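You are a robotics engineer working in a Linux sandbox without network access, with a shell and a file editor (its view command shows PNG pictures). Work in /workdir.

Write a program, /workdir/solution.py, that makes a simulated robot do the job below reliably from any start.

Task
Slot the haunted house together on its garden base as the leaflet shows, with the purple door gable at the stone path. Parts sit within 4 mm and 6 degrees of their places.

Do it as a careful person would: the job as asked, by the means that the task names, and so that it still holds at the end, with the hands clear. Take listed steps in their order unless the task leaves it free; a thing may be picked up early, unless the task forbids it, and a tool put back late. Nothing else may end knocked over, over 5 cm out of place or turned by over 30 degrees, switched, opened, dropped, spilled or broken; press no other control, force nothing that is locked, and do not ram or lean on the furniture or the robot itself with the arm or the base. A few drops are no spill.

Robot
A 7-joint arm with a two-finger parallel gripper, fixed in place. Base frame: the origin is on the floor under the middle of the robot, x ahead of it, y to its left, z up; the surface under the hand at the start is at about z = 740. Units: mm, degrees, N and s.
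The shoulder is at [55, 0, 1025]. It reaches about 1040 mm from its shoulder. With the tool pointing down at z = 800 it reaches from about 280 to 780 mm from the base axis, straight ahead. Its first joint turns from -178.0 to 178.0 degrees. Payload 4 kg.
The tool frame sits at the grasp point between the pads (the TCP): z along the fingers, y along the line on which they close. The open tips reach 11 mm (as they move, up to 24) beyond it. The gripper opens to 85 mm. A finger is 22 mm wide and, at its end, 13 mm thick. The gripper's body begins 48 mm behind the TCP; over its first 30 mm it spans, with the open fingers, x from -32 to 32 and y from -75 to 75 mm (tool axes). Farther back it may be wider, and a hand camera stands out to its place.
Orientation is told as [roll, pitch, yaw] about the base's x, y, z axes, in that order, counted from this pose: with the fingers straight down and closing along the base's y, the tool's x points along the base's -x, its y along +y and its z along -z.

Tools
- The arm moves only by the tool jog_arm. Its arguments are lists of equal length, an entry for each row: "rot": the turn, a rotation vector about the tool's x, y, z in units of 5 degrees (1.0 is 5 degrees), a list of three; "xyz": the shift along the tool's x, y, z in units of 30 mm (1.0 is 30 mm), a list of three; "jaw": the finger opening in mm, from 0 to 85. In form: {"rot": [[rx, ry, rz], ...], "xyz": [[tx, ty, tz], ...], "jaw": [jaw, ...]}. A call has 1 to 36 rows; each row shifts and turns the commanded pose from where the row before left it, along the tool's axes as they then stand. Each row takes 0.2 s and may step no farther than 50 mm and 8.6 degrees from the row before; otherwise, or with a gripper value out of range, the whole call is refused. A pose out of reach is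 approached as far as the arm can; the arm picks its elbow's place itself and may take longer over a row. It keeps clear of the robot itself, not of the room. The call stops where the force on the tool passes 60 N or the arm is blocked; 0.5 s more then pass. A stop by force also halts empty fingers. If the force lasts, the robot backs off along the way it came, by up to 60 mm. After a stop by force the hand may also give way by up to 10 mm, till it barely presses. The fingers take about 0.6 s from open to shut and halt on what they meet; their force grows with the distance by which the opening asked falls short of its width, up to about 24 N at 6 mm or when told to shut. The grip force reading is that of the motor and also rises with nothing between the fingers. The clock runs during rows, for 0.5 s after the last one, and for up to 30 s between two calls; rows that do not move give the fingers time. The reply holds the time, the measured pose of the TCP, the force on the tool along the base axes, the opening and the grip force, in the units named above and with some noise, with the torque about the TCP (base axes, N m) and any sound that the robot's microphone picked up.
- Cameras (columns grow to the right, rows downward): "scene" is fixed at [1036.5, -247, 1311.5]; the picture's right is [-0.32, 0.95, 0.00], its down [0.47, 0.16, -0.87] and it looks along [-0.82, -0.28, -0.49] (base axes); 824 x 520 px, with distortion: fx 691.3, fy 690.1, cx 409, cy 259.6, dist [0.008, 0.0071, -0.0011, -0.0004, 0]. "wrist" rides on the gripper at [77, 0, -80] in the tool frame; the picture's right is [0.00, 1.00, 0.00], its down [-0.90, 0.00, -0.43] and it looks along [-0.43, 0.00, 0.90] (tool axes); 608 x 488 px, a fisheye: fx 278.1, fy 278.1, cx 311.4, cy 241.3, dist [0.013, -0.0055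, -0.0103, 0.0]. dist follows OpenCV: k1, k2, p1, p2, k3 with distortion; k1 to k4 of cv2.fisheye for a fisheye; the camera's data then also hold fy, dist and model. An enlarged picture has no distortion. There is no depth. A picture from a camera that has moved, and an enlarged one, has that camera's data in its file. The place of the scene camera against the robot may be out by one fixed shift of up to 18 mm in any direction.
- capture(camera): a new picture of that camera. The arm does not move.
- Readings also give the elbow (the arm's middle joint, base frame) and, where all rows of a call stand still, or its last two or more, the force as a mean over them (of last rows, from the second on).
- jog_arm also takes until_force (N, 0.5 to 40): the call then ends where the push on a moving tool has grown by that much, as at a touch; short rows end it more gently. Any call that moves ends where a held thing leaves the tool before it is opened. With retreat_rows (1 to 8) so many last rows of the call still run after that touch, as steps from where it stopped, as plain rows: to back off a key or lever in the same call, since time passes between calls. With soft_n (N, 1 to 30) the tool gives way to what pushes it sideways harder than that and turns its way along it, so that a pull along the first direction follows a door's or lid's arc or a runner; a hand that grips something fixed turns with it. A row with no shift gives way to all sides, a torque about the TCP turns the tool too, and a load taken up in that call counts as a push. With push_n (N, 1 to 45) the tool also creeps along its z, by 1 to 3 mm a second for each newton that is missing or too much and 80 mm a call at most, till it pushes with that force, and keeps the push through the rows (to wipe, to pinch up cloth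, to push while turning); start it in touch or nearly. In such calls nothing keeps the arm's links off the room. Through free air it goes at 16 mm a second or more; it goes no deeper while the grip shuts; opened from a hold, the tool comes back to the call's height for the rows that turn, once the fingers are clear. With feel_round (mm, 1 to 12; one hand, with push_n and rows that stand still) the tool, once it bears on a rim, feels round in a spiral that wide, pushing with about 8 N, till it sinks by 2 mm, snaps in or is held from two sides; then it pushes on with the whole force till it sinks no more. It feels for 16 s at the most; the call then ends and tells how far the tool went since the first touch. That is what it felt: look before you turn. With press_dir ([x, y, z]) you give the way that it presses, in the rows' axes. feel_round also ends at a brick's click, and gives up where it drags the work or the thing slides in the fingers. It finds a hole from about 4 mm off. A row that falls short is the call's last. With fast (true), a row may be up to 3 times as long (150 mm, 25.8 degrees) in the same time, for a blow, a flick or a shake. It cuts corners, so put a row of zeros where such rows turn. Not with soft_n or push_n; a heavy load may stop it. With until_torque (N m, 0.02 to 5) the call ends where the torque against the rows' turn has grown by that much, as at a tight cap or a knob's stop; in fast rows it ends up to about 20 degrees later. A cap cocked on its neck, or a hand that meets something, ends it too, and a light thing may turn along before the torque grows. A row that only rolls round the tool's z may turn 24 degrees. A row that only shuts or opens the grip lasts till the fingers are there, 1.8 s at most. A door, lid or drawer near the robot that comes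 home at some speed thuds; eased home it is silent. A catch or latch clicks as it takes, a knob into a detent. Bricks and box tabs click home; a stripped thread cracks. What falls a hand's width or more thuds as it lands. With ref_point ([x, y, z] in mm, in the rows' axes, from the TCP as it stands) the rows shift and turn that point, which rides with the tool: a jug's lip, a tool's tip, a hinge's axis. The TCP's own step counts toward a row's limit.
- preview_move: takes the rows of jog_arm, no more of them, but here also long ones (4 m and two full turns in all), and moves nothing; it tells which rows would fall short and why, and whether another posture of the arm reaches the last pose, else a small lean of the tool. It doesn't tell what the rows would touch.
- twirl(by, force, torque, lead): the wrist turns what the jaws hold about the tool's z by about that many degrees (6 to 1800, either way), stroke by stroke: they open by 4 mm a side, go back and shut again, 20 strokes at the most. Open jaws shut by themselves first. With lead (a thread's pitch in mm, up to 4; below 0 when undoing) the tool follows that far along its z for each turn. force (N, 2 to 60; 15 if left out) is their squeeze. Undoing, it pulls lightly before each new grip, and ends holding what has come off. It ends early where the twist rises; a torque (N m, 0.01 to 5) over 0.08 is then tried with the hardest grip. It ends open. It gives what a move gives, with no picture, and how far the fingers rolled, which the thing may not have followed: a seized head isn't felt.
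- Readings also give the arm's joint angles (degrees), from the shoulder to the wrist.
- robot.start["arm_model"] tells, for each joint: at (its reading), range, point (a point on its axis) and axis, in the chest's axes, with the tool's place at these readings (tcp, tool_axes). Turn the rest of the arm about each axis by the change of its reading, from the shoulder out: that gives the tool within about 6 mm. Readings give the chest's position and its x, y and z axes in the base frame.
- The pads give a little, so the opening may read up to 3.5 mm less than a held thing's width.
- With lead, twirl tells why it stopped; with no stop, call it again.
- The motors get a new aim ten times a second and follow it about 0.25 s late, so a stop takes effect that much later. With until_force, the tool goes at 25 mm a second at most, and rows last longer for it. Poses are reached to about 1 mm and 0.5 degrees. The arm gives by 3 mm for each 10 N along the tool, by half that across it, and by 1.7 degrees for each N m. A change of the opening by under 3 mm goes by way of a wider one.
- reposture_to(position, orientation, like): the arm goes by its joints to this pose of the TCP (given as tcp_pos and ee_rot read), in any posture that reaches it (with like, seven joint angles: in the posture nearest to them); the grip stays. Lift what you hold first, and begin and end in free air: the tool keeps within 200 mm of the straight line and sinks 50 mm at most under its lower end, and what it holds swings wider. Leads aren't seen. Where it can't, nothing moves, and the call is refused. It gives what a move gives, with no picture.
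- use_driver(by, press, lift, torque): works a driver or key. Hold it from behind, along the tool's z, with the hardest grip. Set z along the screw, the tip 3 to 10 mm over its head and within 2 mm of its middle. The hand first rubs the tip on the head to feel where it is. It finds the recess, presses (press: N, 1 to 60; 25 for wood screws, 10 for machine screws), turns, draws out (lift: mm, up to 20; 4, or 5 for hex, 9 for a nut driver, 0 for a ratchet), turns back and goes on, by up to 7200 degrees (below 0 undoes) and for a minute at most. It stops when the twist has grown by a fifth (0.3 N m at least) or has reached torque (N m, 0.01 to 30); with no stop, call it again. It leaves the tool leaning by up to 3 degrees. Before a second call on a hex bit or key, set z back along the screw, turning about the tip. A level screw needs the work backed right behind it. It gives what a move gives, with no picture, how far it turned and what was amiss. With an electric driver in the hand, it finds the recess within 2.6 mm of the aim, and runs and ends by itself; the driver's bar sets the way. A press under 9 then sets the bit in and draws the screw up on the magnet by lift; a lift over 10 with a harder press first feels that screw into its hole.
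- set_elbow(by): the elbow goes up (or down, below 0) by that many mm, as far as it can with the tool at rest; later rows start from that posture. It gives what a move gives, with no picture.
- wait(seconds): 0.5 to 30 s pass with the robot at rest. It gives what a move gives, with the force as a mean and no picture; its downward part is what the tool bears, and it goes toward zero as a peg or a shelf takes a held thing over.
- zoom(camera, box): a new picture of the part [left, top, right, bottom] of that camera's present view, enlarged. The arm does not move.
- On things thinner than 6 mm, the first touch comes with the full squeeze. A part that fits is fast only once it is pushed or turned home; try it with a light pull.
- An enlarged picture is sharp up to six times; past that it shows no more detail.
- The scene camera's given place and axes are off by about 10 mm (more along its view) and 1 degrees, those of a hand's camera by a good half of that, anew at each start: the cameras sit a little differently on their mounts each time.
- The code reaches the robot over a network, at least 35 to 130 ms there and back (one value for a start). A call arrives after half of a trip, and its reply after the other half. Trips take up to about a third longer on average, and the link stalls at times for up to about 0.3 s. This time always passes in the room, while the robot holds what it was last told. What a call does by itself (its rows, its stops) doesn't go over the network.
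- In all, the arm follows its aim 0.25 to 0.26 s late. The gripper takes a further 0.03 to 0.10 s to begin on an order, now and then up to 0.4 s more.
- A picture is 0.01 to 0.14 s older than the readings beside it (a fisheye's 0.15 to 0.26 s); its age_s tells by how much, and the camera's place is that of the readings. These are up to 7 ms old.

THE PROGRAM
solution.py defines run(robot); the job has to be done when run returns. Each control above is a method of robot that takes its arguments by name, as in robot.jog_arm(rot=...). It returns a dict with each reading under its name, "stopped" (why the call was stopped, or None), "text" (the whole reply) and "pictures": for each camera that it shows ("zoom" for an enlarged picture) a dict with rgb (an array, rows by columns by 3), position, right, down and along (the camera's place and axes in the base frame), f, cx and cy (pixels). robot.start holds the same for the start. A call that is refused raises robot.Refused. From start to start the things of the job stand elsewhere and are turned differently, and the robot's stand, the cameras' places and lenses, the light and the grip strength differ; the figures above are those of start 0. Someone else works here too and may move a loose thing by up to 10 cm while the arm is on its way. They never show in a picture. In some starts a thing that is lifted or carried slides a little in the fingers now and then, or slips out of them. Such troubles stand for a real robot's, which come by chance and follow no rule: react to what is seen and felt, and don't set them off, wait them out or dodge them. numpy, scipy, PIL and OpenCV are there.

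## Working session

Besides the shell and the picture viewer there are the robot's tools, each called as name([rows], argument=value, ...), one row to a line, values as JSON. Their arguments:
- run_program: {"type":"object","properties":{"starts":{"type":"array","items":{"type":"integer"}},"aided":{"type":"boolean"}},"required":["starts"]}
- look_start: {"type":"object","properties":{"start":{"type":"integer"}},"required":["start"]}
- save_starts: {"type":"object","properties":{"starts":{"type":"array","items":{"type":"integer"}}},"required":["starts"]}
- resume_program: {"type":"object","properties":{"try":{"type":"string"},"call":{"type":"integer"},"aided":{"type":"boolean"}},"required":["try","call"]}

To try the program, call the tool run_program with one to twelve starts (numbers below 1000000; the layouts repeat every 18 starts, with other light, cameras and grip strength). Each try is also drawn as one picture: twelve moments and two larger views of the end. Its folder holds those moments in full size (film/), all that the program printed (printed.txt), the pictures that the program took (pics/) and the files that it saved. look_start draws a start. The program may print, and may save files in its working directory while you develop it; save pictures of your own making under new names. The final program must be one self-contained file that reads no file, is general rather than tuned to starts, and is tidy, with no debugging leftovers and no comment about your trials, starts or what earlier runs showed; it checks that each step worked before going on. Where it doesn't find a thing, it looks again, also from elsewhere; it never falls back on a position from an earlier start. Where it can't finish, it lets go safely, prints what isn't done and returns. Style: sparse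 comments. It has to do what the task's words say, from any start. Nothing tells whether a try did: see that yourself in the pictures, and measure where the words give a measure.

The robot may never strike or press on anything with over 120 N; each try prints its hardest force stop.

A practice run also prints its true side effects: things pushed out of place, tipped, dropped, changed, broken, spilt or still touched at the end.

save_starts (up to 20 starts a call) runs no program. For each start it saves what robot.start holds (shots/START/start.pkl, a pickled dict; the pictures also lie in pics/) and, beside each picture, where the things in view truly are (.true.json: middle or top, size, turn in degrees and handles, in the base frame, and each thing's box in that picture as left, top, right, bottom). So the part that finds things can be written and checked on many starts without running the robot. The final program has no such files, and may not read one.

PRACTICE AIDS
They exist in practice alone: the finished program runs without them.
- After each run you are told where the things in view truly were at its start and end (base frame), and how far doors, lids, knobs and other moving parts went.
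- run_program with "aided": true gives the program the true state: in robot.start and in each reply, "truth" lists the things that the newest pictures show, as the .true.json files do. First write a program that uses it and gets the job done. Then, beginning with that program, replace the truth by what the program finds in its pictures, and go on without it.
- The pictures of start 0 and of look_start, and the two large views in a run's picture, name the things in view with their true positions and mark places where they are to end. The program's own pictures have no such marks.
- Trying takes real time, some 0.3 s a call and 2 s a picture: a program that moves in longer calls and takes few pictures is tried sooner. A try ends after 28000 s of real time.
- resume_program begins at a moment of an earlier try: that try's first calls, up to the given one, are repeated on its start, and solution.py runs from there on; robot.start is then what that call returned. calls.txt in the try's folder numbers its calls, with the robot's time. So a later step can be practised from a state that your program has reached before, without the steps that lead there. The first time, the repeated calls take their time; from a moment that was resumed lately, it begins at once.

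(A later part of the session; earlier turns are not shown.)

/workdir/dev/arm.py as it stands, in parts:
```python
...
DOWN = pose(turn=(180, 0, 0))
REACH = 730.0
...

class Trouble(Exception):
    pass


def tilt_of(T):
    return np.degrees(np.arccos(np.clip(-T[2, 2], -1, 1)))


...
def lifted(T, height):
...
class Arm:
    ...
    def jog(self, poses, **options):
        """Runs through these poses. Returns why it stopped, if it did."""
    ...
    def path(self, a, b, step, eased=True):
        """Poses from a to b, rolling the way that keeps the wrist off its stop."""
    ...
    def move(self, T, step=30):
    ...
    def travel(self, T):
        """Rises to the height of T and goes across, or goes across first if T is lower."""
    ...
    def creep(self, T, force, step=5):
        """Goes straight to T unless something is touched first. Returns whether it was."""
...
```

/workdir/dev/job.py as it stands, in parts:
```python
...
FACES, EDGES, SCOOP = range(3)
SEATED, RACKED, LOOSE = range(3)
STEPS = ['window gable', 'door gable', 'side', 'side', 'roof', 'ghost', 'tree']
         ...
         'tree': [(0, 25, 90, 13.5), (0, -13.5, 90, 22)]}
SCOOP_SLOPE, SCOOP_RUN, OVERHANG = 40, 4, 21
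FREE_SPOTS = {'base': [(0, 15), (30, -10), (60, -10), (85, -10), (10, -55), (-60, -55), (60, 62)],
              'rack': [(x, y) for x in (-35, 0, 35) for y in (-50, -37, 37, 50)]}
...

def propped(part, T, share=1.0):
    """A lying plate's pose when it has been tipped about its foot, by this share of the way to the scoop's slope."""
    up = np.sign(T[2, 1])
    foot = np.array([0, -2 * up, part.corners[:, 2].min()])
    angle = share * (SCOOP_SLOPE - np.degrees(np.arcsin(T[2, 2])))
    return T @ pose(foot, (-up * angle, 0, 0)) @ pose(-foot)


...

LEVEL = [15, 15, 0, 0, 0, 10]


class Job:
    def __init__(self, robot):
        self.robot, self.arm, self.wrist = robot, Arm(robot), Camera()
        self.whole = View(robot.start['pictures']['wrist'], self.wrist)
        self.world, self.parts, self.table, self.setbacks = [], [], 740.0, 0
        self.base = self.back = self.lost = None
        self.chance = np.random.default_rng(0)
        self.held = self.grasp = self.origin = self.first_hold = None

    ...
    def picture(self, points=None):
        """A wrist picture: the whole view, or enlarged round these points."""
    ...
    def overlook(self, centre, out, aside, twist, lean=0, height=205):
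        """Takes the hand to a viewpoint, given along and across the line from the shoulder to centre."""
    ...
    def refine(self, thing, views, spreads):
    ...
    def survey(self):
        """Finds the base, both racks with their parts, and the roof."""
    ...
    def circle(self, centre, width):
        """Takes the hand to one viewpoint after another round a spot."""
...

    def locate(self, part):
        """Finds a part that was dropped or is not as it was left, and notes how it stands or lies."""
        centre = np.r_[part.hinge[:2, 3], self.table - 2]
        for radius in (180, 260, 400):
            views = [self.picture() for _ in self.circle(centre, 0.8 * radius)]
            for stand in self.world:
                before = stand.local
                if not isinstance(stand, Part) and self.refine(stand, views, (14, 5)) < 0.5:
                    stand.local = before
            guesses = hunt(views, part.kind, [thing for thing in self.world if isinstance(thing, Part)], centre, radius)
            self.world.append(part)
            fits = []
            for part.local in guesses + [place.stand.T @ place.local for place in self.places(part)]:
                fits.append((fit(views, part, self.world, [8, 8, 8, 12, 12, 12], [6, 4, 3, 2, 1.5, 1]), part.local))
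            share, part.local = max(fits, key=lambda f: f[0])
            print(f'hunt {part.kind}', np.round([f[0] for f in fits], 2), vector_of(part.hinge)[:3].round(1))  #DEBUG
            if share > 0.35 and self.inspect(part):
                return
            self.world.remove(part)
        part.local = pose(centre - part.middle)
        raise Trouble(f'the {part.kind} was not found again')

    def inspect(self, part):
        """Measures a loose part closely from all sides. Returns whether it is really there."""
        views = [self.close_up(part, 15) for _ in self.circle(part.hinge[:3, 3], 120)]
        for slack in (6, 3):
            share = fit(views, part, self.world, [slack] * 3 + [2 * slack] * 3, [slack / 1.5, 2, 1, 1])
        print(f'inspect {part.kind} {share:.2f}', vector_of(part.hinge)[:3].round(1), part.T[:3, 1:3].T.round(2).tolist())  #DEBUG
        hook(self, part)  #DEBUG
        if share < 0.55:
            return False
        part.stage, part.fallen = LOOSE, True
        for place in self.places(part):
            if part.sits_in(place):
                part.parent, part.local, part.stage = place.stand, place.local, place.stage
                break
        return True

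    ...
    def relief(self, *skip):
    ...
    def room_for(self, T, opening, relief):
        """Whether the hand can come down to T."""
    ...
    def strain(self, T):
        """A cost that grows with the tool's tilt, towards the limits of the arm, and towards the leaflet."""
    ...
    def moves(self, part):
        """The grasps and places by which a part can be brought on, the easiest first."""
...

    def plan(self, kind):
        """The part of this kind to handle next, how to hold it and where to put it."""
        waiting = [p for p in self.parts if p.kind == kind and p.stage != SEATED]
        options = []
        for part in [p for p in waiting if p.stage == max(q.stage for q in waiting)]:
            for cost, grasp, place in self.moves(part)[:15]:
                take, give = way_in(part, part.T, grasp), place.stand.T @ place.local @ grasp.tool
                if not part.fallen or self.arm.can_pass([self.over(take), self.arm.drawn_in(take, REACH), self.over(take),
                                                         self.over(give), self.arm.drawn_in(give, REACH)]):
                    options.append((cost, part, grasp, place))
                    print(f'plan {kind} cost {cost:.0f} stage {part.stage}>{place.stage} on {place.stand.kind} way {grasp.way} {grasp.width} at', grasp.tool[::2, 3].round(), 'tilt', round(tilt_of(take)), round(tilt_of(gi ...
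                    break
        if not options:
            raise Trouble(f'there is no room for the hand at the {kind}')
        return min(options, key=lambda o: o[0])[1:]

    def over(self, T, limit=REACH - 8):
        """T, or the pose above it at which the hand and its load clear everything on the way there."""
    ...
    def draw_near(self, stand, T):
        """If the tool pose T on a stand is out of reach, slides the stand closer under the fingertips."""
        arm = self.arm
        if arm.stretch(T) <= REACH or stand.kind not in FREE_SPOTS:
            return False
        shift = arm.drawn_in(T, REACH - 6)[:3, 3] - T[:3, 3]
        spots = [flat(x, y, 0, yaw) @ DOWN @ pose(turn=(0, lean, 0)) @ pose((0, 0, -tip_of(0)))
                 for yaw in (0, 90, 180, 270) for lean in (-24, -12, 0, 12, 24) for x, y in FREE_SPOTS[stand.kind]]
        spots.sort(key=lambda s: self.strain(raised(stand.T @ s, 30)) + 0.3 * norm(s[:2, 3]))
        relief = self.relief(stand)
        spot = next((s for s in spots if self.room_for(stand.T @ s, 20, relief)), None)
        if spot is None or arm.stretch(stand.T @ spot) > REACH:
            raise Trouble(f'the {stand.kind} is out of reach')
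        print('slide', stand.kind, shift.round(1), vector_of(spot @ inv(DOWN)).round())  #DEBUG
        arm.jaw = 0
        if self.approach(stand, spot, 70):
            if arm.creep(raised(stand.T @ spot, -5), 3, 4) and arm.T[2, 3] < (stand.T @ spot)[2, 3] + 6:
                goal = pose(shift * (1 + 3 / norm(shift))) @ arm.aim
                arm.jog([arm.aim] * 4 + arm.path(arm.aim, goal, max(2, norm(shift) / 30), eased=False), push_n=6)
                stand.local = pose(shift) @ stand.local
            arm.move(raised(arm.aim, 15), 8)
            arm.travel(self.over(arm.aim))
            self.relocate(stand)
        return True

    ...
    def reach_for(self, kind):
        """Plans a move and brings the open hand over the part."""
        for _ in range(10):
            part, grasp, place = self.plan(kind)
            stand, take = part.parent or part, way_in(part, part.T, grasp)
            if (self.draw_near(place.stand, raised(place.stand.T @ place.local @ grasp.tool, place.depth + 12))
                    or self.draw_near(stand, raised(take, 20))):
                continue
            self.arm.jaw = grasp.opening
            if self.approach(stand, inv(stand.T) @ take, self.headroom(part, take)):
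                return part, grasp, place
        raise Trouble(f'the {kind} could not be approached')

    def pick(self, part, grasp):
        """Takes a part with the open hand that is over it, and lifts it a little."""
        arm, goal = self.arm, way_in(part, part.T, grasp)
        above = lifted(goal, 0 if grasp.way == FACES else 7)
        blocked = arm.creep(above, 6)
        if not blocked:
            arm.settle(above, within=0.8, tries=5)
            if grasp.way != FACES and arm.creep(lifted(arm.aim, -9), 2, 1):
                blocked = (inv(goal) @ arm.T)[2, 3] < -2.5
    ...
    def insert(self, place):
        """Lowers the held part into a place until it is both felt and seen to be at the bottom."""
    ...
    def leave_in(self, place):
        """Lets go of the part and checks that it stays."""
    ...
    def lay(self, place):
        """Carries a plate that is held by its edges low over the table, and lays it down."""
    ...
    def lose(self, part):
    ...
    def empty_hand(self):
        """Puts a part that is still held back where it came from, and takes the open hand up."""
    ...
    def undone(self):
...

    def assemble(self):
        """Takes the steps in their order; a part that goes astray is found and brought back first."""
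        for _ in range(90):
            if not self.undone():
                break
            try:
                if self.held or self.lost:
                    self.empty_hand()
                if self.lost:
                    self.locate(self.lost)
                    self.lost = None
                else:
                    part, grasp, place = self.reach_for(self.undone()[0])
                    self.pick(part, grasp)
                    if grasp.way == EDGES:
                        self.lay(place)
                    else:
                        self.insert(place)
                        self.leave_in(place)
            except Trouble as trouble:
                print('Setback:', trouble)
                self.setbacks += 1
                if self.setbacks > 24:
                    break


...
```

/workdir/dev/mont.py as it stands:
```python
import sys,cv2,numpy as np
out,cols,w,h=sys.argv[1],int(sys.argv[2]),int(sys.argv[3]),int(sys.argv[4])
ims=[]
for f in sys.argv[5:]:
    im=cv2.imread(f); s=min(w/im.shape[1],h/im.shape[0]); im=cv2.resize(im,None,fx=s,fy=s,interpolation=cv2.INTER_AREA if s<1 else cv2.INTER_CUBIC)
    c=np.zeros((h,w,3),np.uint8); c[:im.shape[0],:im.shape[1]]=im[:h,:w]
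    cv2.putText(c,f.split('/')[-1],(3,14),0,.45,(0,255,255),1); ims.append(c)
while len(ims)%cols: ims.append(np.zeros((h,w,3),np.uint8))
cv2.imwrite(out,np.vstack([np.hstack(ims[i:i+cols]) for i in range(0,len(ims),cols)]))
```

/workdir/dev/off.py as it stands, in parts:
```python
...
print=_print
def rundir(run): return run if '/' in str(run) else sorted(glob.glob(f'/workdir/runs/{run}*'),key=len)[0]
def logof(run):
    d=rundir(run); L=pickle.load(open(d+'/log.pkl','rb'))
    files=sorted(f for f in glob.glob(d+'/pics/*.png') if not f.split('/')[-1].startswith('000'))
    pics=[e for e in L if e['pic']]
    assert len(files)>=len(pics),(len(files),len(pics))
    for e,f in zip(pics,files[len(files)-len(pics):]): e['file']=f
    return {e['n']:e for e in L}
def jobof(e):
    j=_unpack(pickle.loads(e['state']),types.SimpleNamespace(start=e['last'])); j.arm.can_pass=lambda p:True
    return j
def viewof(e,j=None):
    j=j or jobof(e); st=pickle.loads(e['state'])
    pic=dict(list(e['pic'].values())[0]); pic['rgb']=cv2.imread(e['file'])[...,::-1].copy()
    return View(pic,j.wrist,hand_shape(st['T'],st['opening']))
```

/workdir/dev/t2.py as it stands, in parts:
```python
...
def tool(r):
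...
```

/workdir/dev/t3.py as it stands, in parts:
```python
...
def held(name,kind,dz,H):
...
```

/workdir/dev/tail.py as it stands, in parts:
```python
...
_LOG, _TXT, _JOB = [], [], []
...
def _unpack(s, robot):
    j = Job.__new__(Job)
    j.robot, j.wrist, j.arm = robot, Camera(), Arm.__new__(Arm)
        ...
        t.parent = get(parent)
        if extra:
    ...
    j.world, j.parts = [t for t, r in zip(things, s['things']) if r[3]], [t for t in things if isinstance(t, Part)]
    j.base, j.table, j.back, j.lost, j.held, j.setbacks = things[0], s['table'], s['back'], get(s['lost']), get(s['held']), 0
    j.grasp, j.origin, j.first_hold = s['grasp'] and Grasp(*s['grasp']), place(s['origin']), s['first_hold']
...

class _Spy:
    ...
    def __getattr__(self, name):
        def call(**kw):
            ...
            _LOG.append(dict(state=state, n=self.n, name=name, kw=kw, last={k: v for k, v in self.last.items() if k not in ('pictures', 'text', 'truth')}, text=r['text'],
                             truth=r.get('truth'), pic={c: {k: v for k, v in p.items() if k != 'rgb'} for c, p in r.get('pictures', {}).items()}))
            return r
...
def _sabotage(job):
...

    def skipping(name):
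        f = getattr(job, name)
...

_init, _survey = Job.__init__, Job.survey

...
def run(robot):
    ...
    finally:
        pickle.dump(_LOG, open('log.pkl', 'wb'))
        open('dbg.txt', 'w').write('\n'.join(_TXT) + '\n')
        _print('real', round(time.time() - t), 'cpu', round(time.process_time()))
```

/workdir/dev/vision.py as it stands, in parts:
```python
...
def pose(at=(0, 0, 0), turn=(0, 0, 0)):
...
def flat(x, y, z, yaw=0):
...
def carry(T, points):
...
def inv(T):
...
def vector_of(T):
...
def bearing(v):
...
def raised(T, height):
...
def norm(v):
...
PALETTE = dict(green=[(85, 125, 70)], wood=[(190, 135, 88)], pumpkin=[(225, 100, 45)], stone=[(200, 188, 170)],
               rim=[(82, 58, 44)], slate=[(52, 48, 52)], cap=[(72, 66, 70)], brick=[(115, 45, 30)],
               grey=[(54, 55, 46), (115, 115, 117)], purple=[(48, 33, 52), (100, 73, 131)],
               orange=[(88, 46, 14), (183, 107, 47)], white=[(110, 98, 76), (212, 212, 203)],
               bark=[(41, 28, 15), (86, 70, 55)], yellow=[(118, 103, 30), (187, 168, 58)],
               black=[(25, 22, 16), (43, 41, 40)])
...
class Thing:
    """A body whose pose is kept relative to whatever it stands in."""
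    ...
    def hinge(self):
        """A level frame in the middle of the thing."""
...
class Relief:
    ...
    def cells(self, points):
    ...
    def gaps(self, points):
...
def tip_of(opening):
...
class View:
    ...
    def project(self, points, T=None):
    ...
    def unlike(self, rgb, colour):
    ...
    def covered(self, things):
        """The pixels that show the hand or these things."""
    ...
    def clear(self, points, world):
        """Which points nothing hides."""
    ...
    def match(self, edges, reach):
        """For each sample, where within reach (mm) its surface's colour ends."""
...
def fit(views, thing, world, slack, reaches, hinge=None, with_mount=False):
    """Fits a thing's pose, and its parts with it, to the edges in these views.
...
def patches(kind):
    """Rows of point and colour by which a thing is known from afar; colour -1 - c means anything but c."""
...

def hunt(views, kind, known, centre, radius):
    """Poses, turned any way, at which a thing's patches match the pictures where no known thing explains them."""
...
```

```bash
cd /workdir; sed -i "s|^src=''.join(open(f'/workdir/dev/{f}.py').read()+'\\\\n' for f in ('vision','arm','job'))|V=os.environ.get('V',''); src=''.join(open(f'/workdir/dev/{f}.py').read()+'\\\\n' for f in ('vision'+V,'arm','job'))|" dev/off.py; head -4 dev/off.py; V=_v4 python3 dev/ev.py hold 015_start0 015_start15 015_start17 015_start4 2>&1 | tail -40; grep -h -A1 '  hold' runs/015_start0/dbg.txt | grep '<<<' | head -20
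```

```text
import sys, json, pickle, glob, types, os
import numpy as np
V=os.environ.get('V',''); src=''.join(open(f'/workdir/dev/{f}.py').read()+'\n' for f in ('vision'+V,'arm','job'))+open('/workdir/dev/tail.py').read().replace('OPTIONS','dict(loud=1)')
exec(src)
015_start0 34 window gable True [ 0.1 -0.5 -2.2]
015_start0 49 window gable True [ 0.6 -0.5 -2.1]
015_start0 52 window gable True [ 0.  -0.1 -4.1]
015_start0 60 window gable True [ 0.7 -0.1 -2. ]
015_start0 63 window gable True [-0.1 -0.4 -2.9]
015_start0 75 window gable True [ 0.4  0.1 -3. ]
015_start0 44 mean [ 0.   -0.02 -0.22 -0.39] sd [0.   0.57 0.34 1.08]
015_start15 42 window gable True [-0.4 -0.3  2.2]
015_start15 47 window gable True [0.2 0.1 1.8]
015_start15 113 side True [0.1 0.  2.1]
015_start15 235 tree True [0.1 0.5 1.7]
015_start15 30 mean [0.   0.01 0.01 0.71] sd [0.   0.45 0.36 0.62]
015_start17 49 door gable True [0.3 0.1 1.7]
015_start17 58 door gable True [ 0.1  0.5 -5.2]
015_start17 174 ghost True [0.1 0.6 2.1]
015_start17 36 mean [ 0.   -0.    0.12  0.22] sd [0.   0.35 0.33 1.1 ]
015_start4 36 window gable True [-0.3  0.2 -2.6]
015_start4 41 window gable True [ 0.2  0.6 -2.2]
015_start4 48 window gable True [ 0.1  0.6 -1.7]
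015_start4 68 door gable True [-0.8 -0.2  3.7]
015_start4 75 door gable True [-0.8  0.1  3.7]
015_start4 89 side True [ 0.   0.3 -1.8]
015_start4 115 side True [-0.9  0.3 -2.3]
015_start4 120 side True [-0.2  0.5 -2. ]
015_start4 142 roof False [-0.  -0.3 -1.7]
015_start4 149 roof True [-0.2  0.7 -1.6]
015_start4 196 ghost True [ 0.2 -0.5 -1.9]
015_start4 30 mean [ 0.   -0.06  0.03 -0.86] sd [0.   0.46 0.33 1.38]
[30 61s]      truth: est-true [-1.4  0.1 17. ] tilt est/true 0.1 0 <<<<<
[34 66s]      truth: est-true [-1.6 -0.4 16.8] tilt est/true 0.3 0 <<<<<
[37 68s]      truth: est-true [-1.5 -0.4 17.4] tilt est/true 0.2 0 <<<<<
[49 80s]      truth: est-true [-1.1 -0.2 17.5] tilt est/true 0.4 0 <<<<<
[52 83s]      truth: est-true [-1.4  0.2 11.7] tilt est/true 0.5 1 <<<<<
[60 91s]      truth: est-true [-1.   0.2 17.2] tilt est/true 0.3 0 <<<<<
[63 94s]      truth: est-true [-1.8 -0.1 16.8] tilt est/true 0.2 0 <<<<<
[75 106s]      truth: est-true [-1.1  0.3 17. ] tilt est/true 0.4 0 <<<<<
[78 109s]      truth: est-true [-0.8 -0.4 16.3] tilt est/true 0.2 0 <<<<<
[90 121s]      truth: est-true [-0.9 -0.  15.8] tilt est/true 0.3 0 <<<<<
[93 124s]      truth: est-true [-0.8  0.3 13.2] tilt est/true 0.4 0 <<<<<
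[100 131s]      truth: est-true [-1.5 -0.3 17. ] tilt est/true 0.4 0 <<<<<
[103 134s]      truth: est-true [-1.2 -0.5 16.9] tilt est/true 0.3 1 <<<<<
```

```bash
cd /workdir; cat > /tmp/c.py <<'E'
import sys,re; sys.path.insert(0,'/workdir/dev')
from off import *
import off
run=sys.argv[1]; L=logof(run); out=[]
print(len(PALETTE))
for line in open(rundir(run)+'/dbg.txt'):
    m=re.match(r'\[(\d+) \d+s\] +(hold|check) (\S+)',line)
    if not m: continue
    n=int(m[1]); e=L[n]; j=jobof(e); v=viewof(e,j); j2=jobof(L[n+1])
    p=j.held or min([q for q in j.parts if q.stage==SEATED],key=lambda t:norm(v.project(t.hinge[:3,3])-v.size/2))
    if j.held: p.local=j2.held.local if j2.held else p.local
    out.append(f"{n}{m[2][0]}:{p.kind[:3]}:{fit([v],p,j.world,[1,.3,1,.3,.3,.3],[1.8,1,.6,.5]):.2f}")
print(' '.join(out))
E
python3 /tmp/c.py 015_start15; V=_v4 python3 /tmp/c.py 015_start15
```

```text
15
35h:win:0.92 37h:win:0.94 42h:win:0.89 47h:win:0.94 52c:win:0.93 73h:doo:0.93 75h:doo:0.93 80h:doo:0.93 87h:doo:0.93 92c:doo:0.93 101h:sid:0.89 103h:sid:0.93 108h:sid:0.93 113h:sid:0.93 118c:sid:0.91 128h:sid:0.92 130h:sid:0.93 135h:sid:0.91 144h:sid:0.93 149c:sid:0.90 158h:roo:0.94 160h:roo:0.94 165h:roo:0.93 172h:roo:0.92 177c:win:0.00 186h:gho:0.87 188h:gho:0.89 193h:gho:0.81 201h:gho:0.88 204h:gho:0.90 210h:gho:0.89 215c:gho:0.88 222h:tre:0.64 224h:tre:0.63 229h:tre:0.77 235h:tre:0.70 240c:tre:0.87
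13
35h:win:0.92 37h:win:0.94 42h:win:0.89 47h:win:0.94 52c:win:0.93 73h:doo:0.93 75h:doo:0.93 80h:doo:0.93 87h:doo:0.93 92c:doo:0.93 101h:sid:0.89 103h:sid:0.93 108h:sid:0.93 113h:sid:0.93 118c:sid:0.90 128h:sid:0.92 130h:sid:0.93 135h:sid:0.91 144h:sid:0.93 149c:sid:0.76 158h:roo:0.94 160h:roo:0.94 165h:roo:0.93 172h:roo:0.92 177c:win:0.00 186h:gho:0.87 188h:gho:0.89 193h:gho:0.81 201h:gho:0.88 204h:gho:0.90 210h:gho:0.89 215c:gho:0.88 222h:tre:0.64 224h:tre:0.63 229h:tre:0.77 235h:tre:0.70 240c:tre:0.85
```

```bash
cd /workdir; (SHARP=0.5 python3 dev/h1.py 017_start1 017_start11 017_start3 017_start5 > /tmp/a1.txt 2>&1 &  SHARP=0.5 python3 dev/h1.py 017_start6 017_start7 017_start8 > /tmp/a2.txt 2>&1; wait); cat /tmp/a1.txt /tmp/a2.txt
```

```text
017_start1 193 ghost tilt 80 z 777.0 t 3.4 4.2 BAD 0.29 0.24 290>289 | 0.24 0.24 282>284 | 0.20 0.24 269>271 | 0.24 0.23 283>283 | *0.31 0.23 270>267 | 0.30 0.22 292>291 | 0.21 0.22 266>268 | 0.30 0.22 273>272 | 0.11 0.00 157>156 | 0.14 0.00 61>62
017_start1 241 tree tilt 53 z 788.0 t 3.1 5.0 BAD 0.20 0.28 47>42 | 0.35 0.27 36>36 | 0.38 0.27 101>99 | *0.49 0.27 85>77 | 0.26 0.27 24>25 | 0.26 0.26 17>21 | 0.18 0.26 46>48 | 0.13 0.26 61>63 | 0.10 0.00 167>167 | 0.13 0.00 39>41
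017_start5 183 side tilt 54 z 844.0 t 2.6 5.8 BAD 0.54 0.26 6>4 | *0.65 0.23 5>1 | 0.51 0.23 12>6 | 0.23 0.23 32>35 | 0.23 0.22 39>40 | 0.27 0.21 20>21 | 0.26 0.21 25>21 | 0.32 0.20 16>14 | 0.13 0.00 54>51 | 0.13 0.00 54>51 | 0.06 0.00 93>95 | 0.06 0.00 93>95 | 0.05 0.00 179>179
20 23
017_start6 212 ghost tilt 90 z 758.0 t 3.8 2.6 BAD 0.00 0.23 251>251 | 0.18 0.23 167>169 | 0.00 0.23 244>244 | 0.24 0.23 196>192 | 0.16 0.23 194>196 | 0.00 0.22 236>236 | *0.58 0.22 189>187 | 0.00 0.22 241>241 | 0.00 0.00 305>308 | 0.22 0.00 49>53
017_start7 235 ghost tilt 78 z 751.0 t 3.2 4.2 BAD 0.25 0.34 275>276 | 0.26 0.34 280>281 | 0.31 0.33 266>264 | 0.42 0.31 273>271 | 0.28 0.30 285>282 | *0.44 0.29 279>278 | 0.21 0.29 280>277 | 0.39 0.28 214>216 | 0.17 0.00 121>117 | 0.22 0.00 150>150
017_start8 379 ghost tilt 72 z 754.0 t 3.6 3.6 BAD 0.18 0.31 196>196 | 0.11 0.31 205>205 | 0.19 0.30 154>153 | 0.00 0.30 199>206 | *0.23 0.29 162>160 | 0.17 0.29 172>172 | 0.23 0.29 153>157 | 0.12 0.28 199>198 | 0.16 0.00 185>182 | 0.00 0.00 104>111
12 15
```

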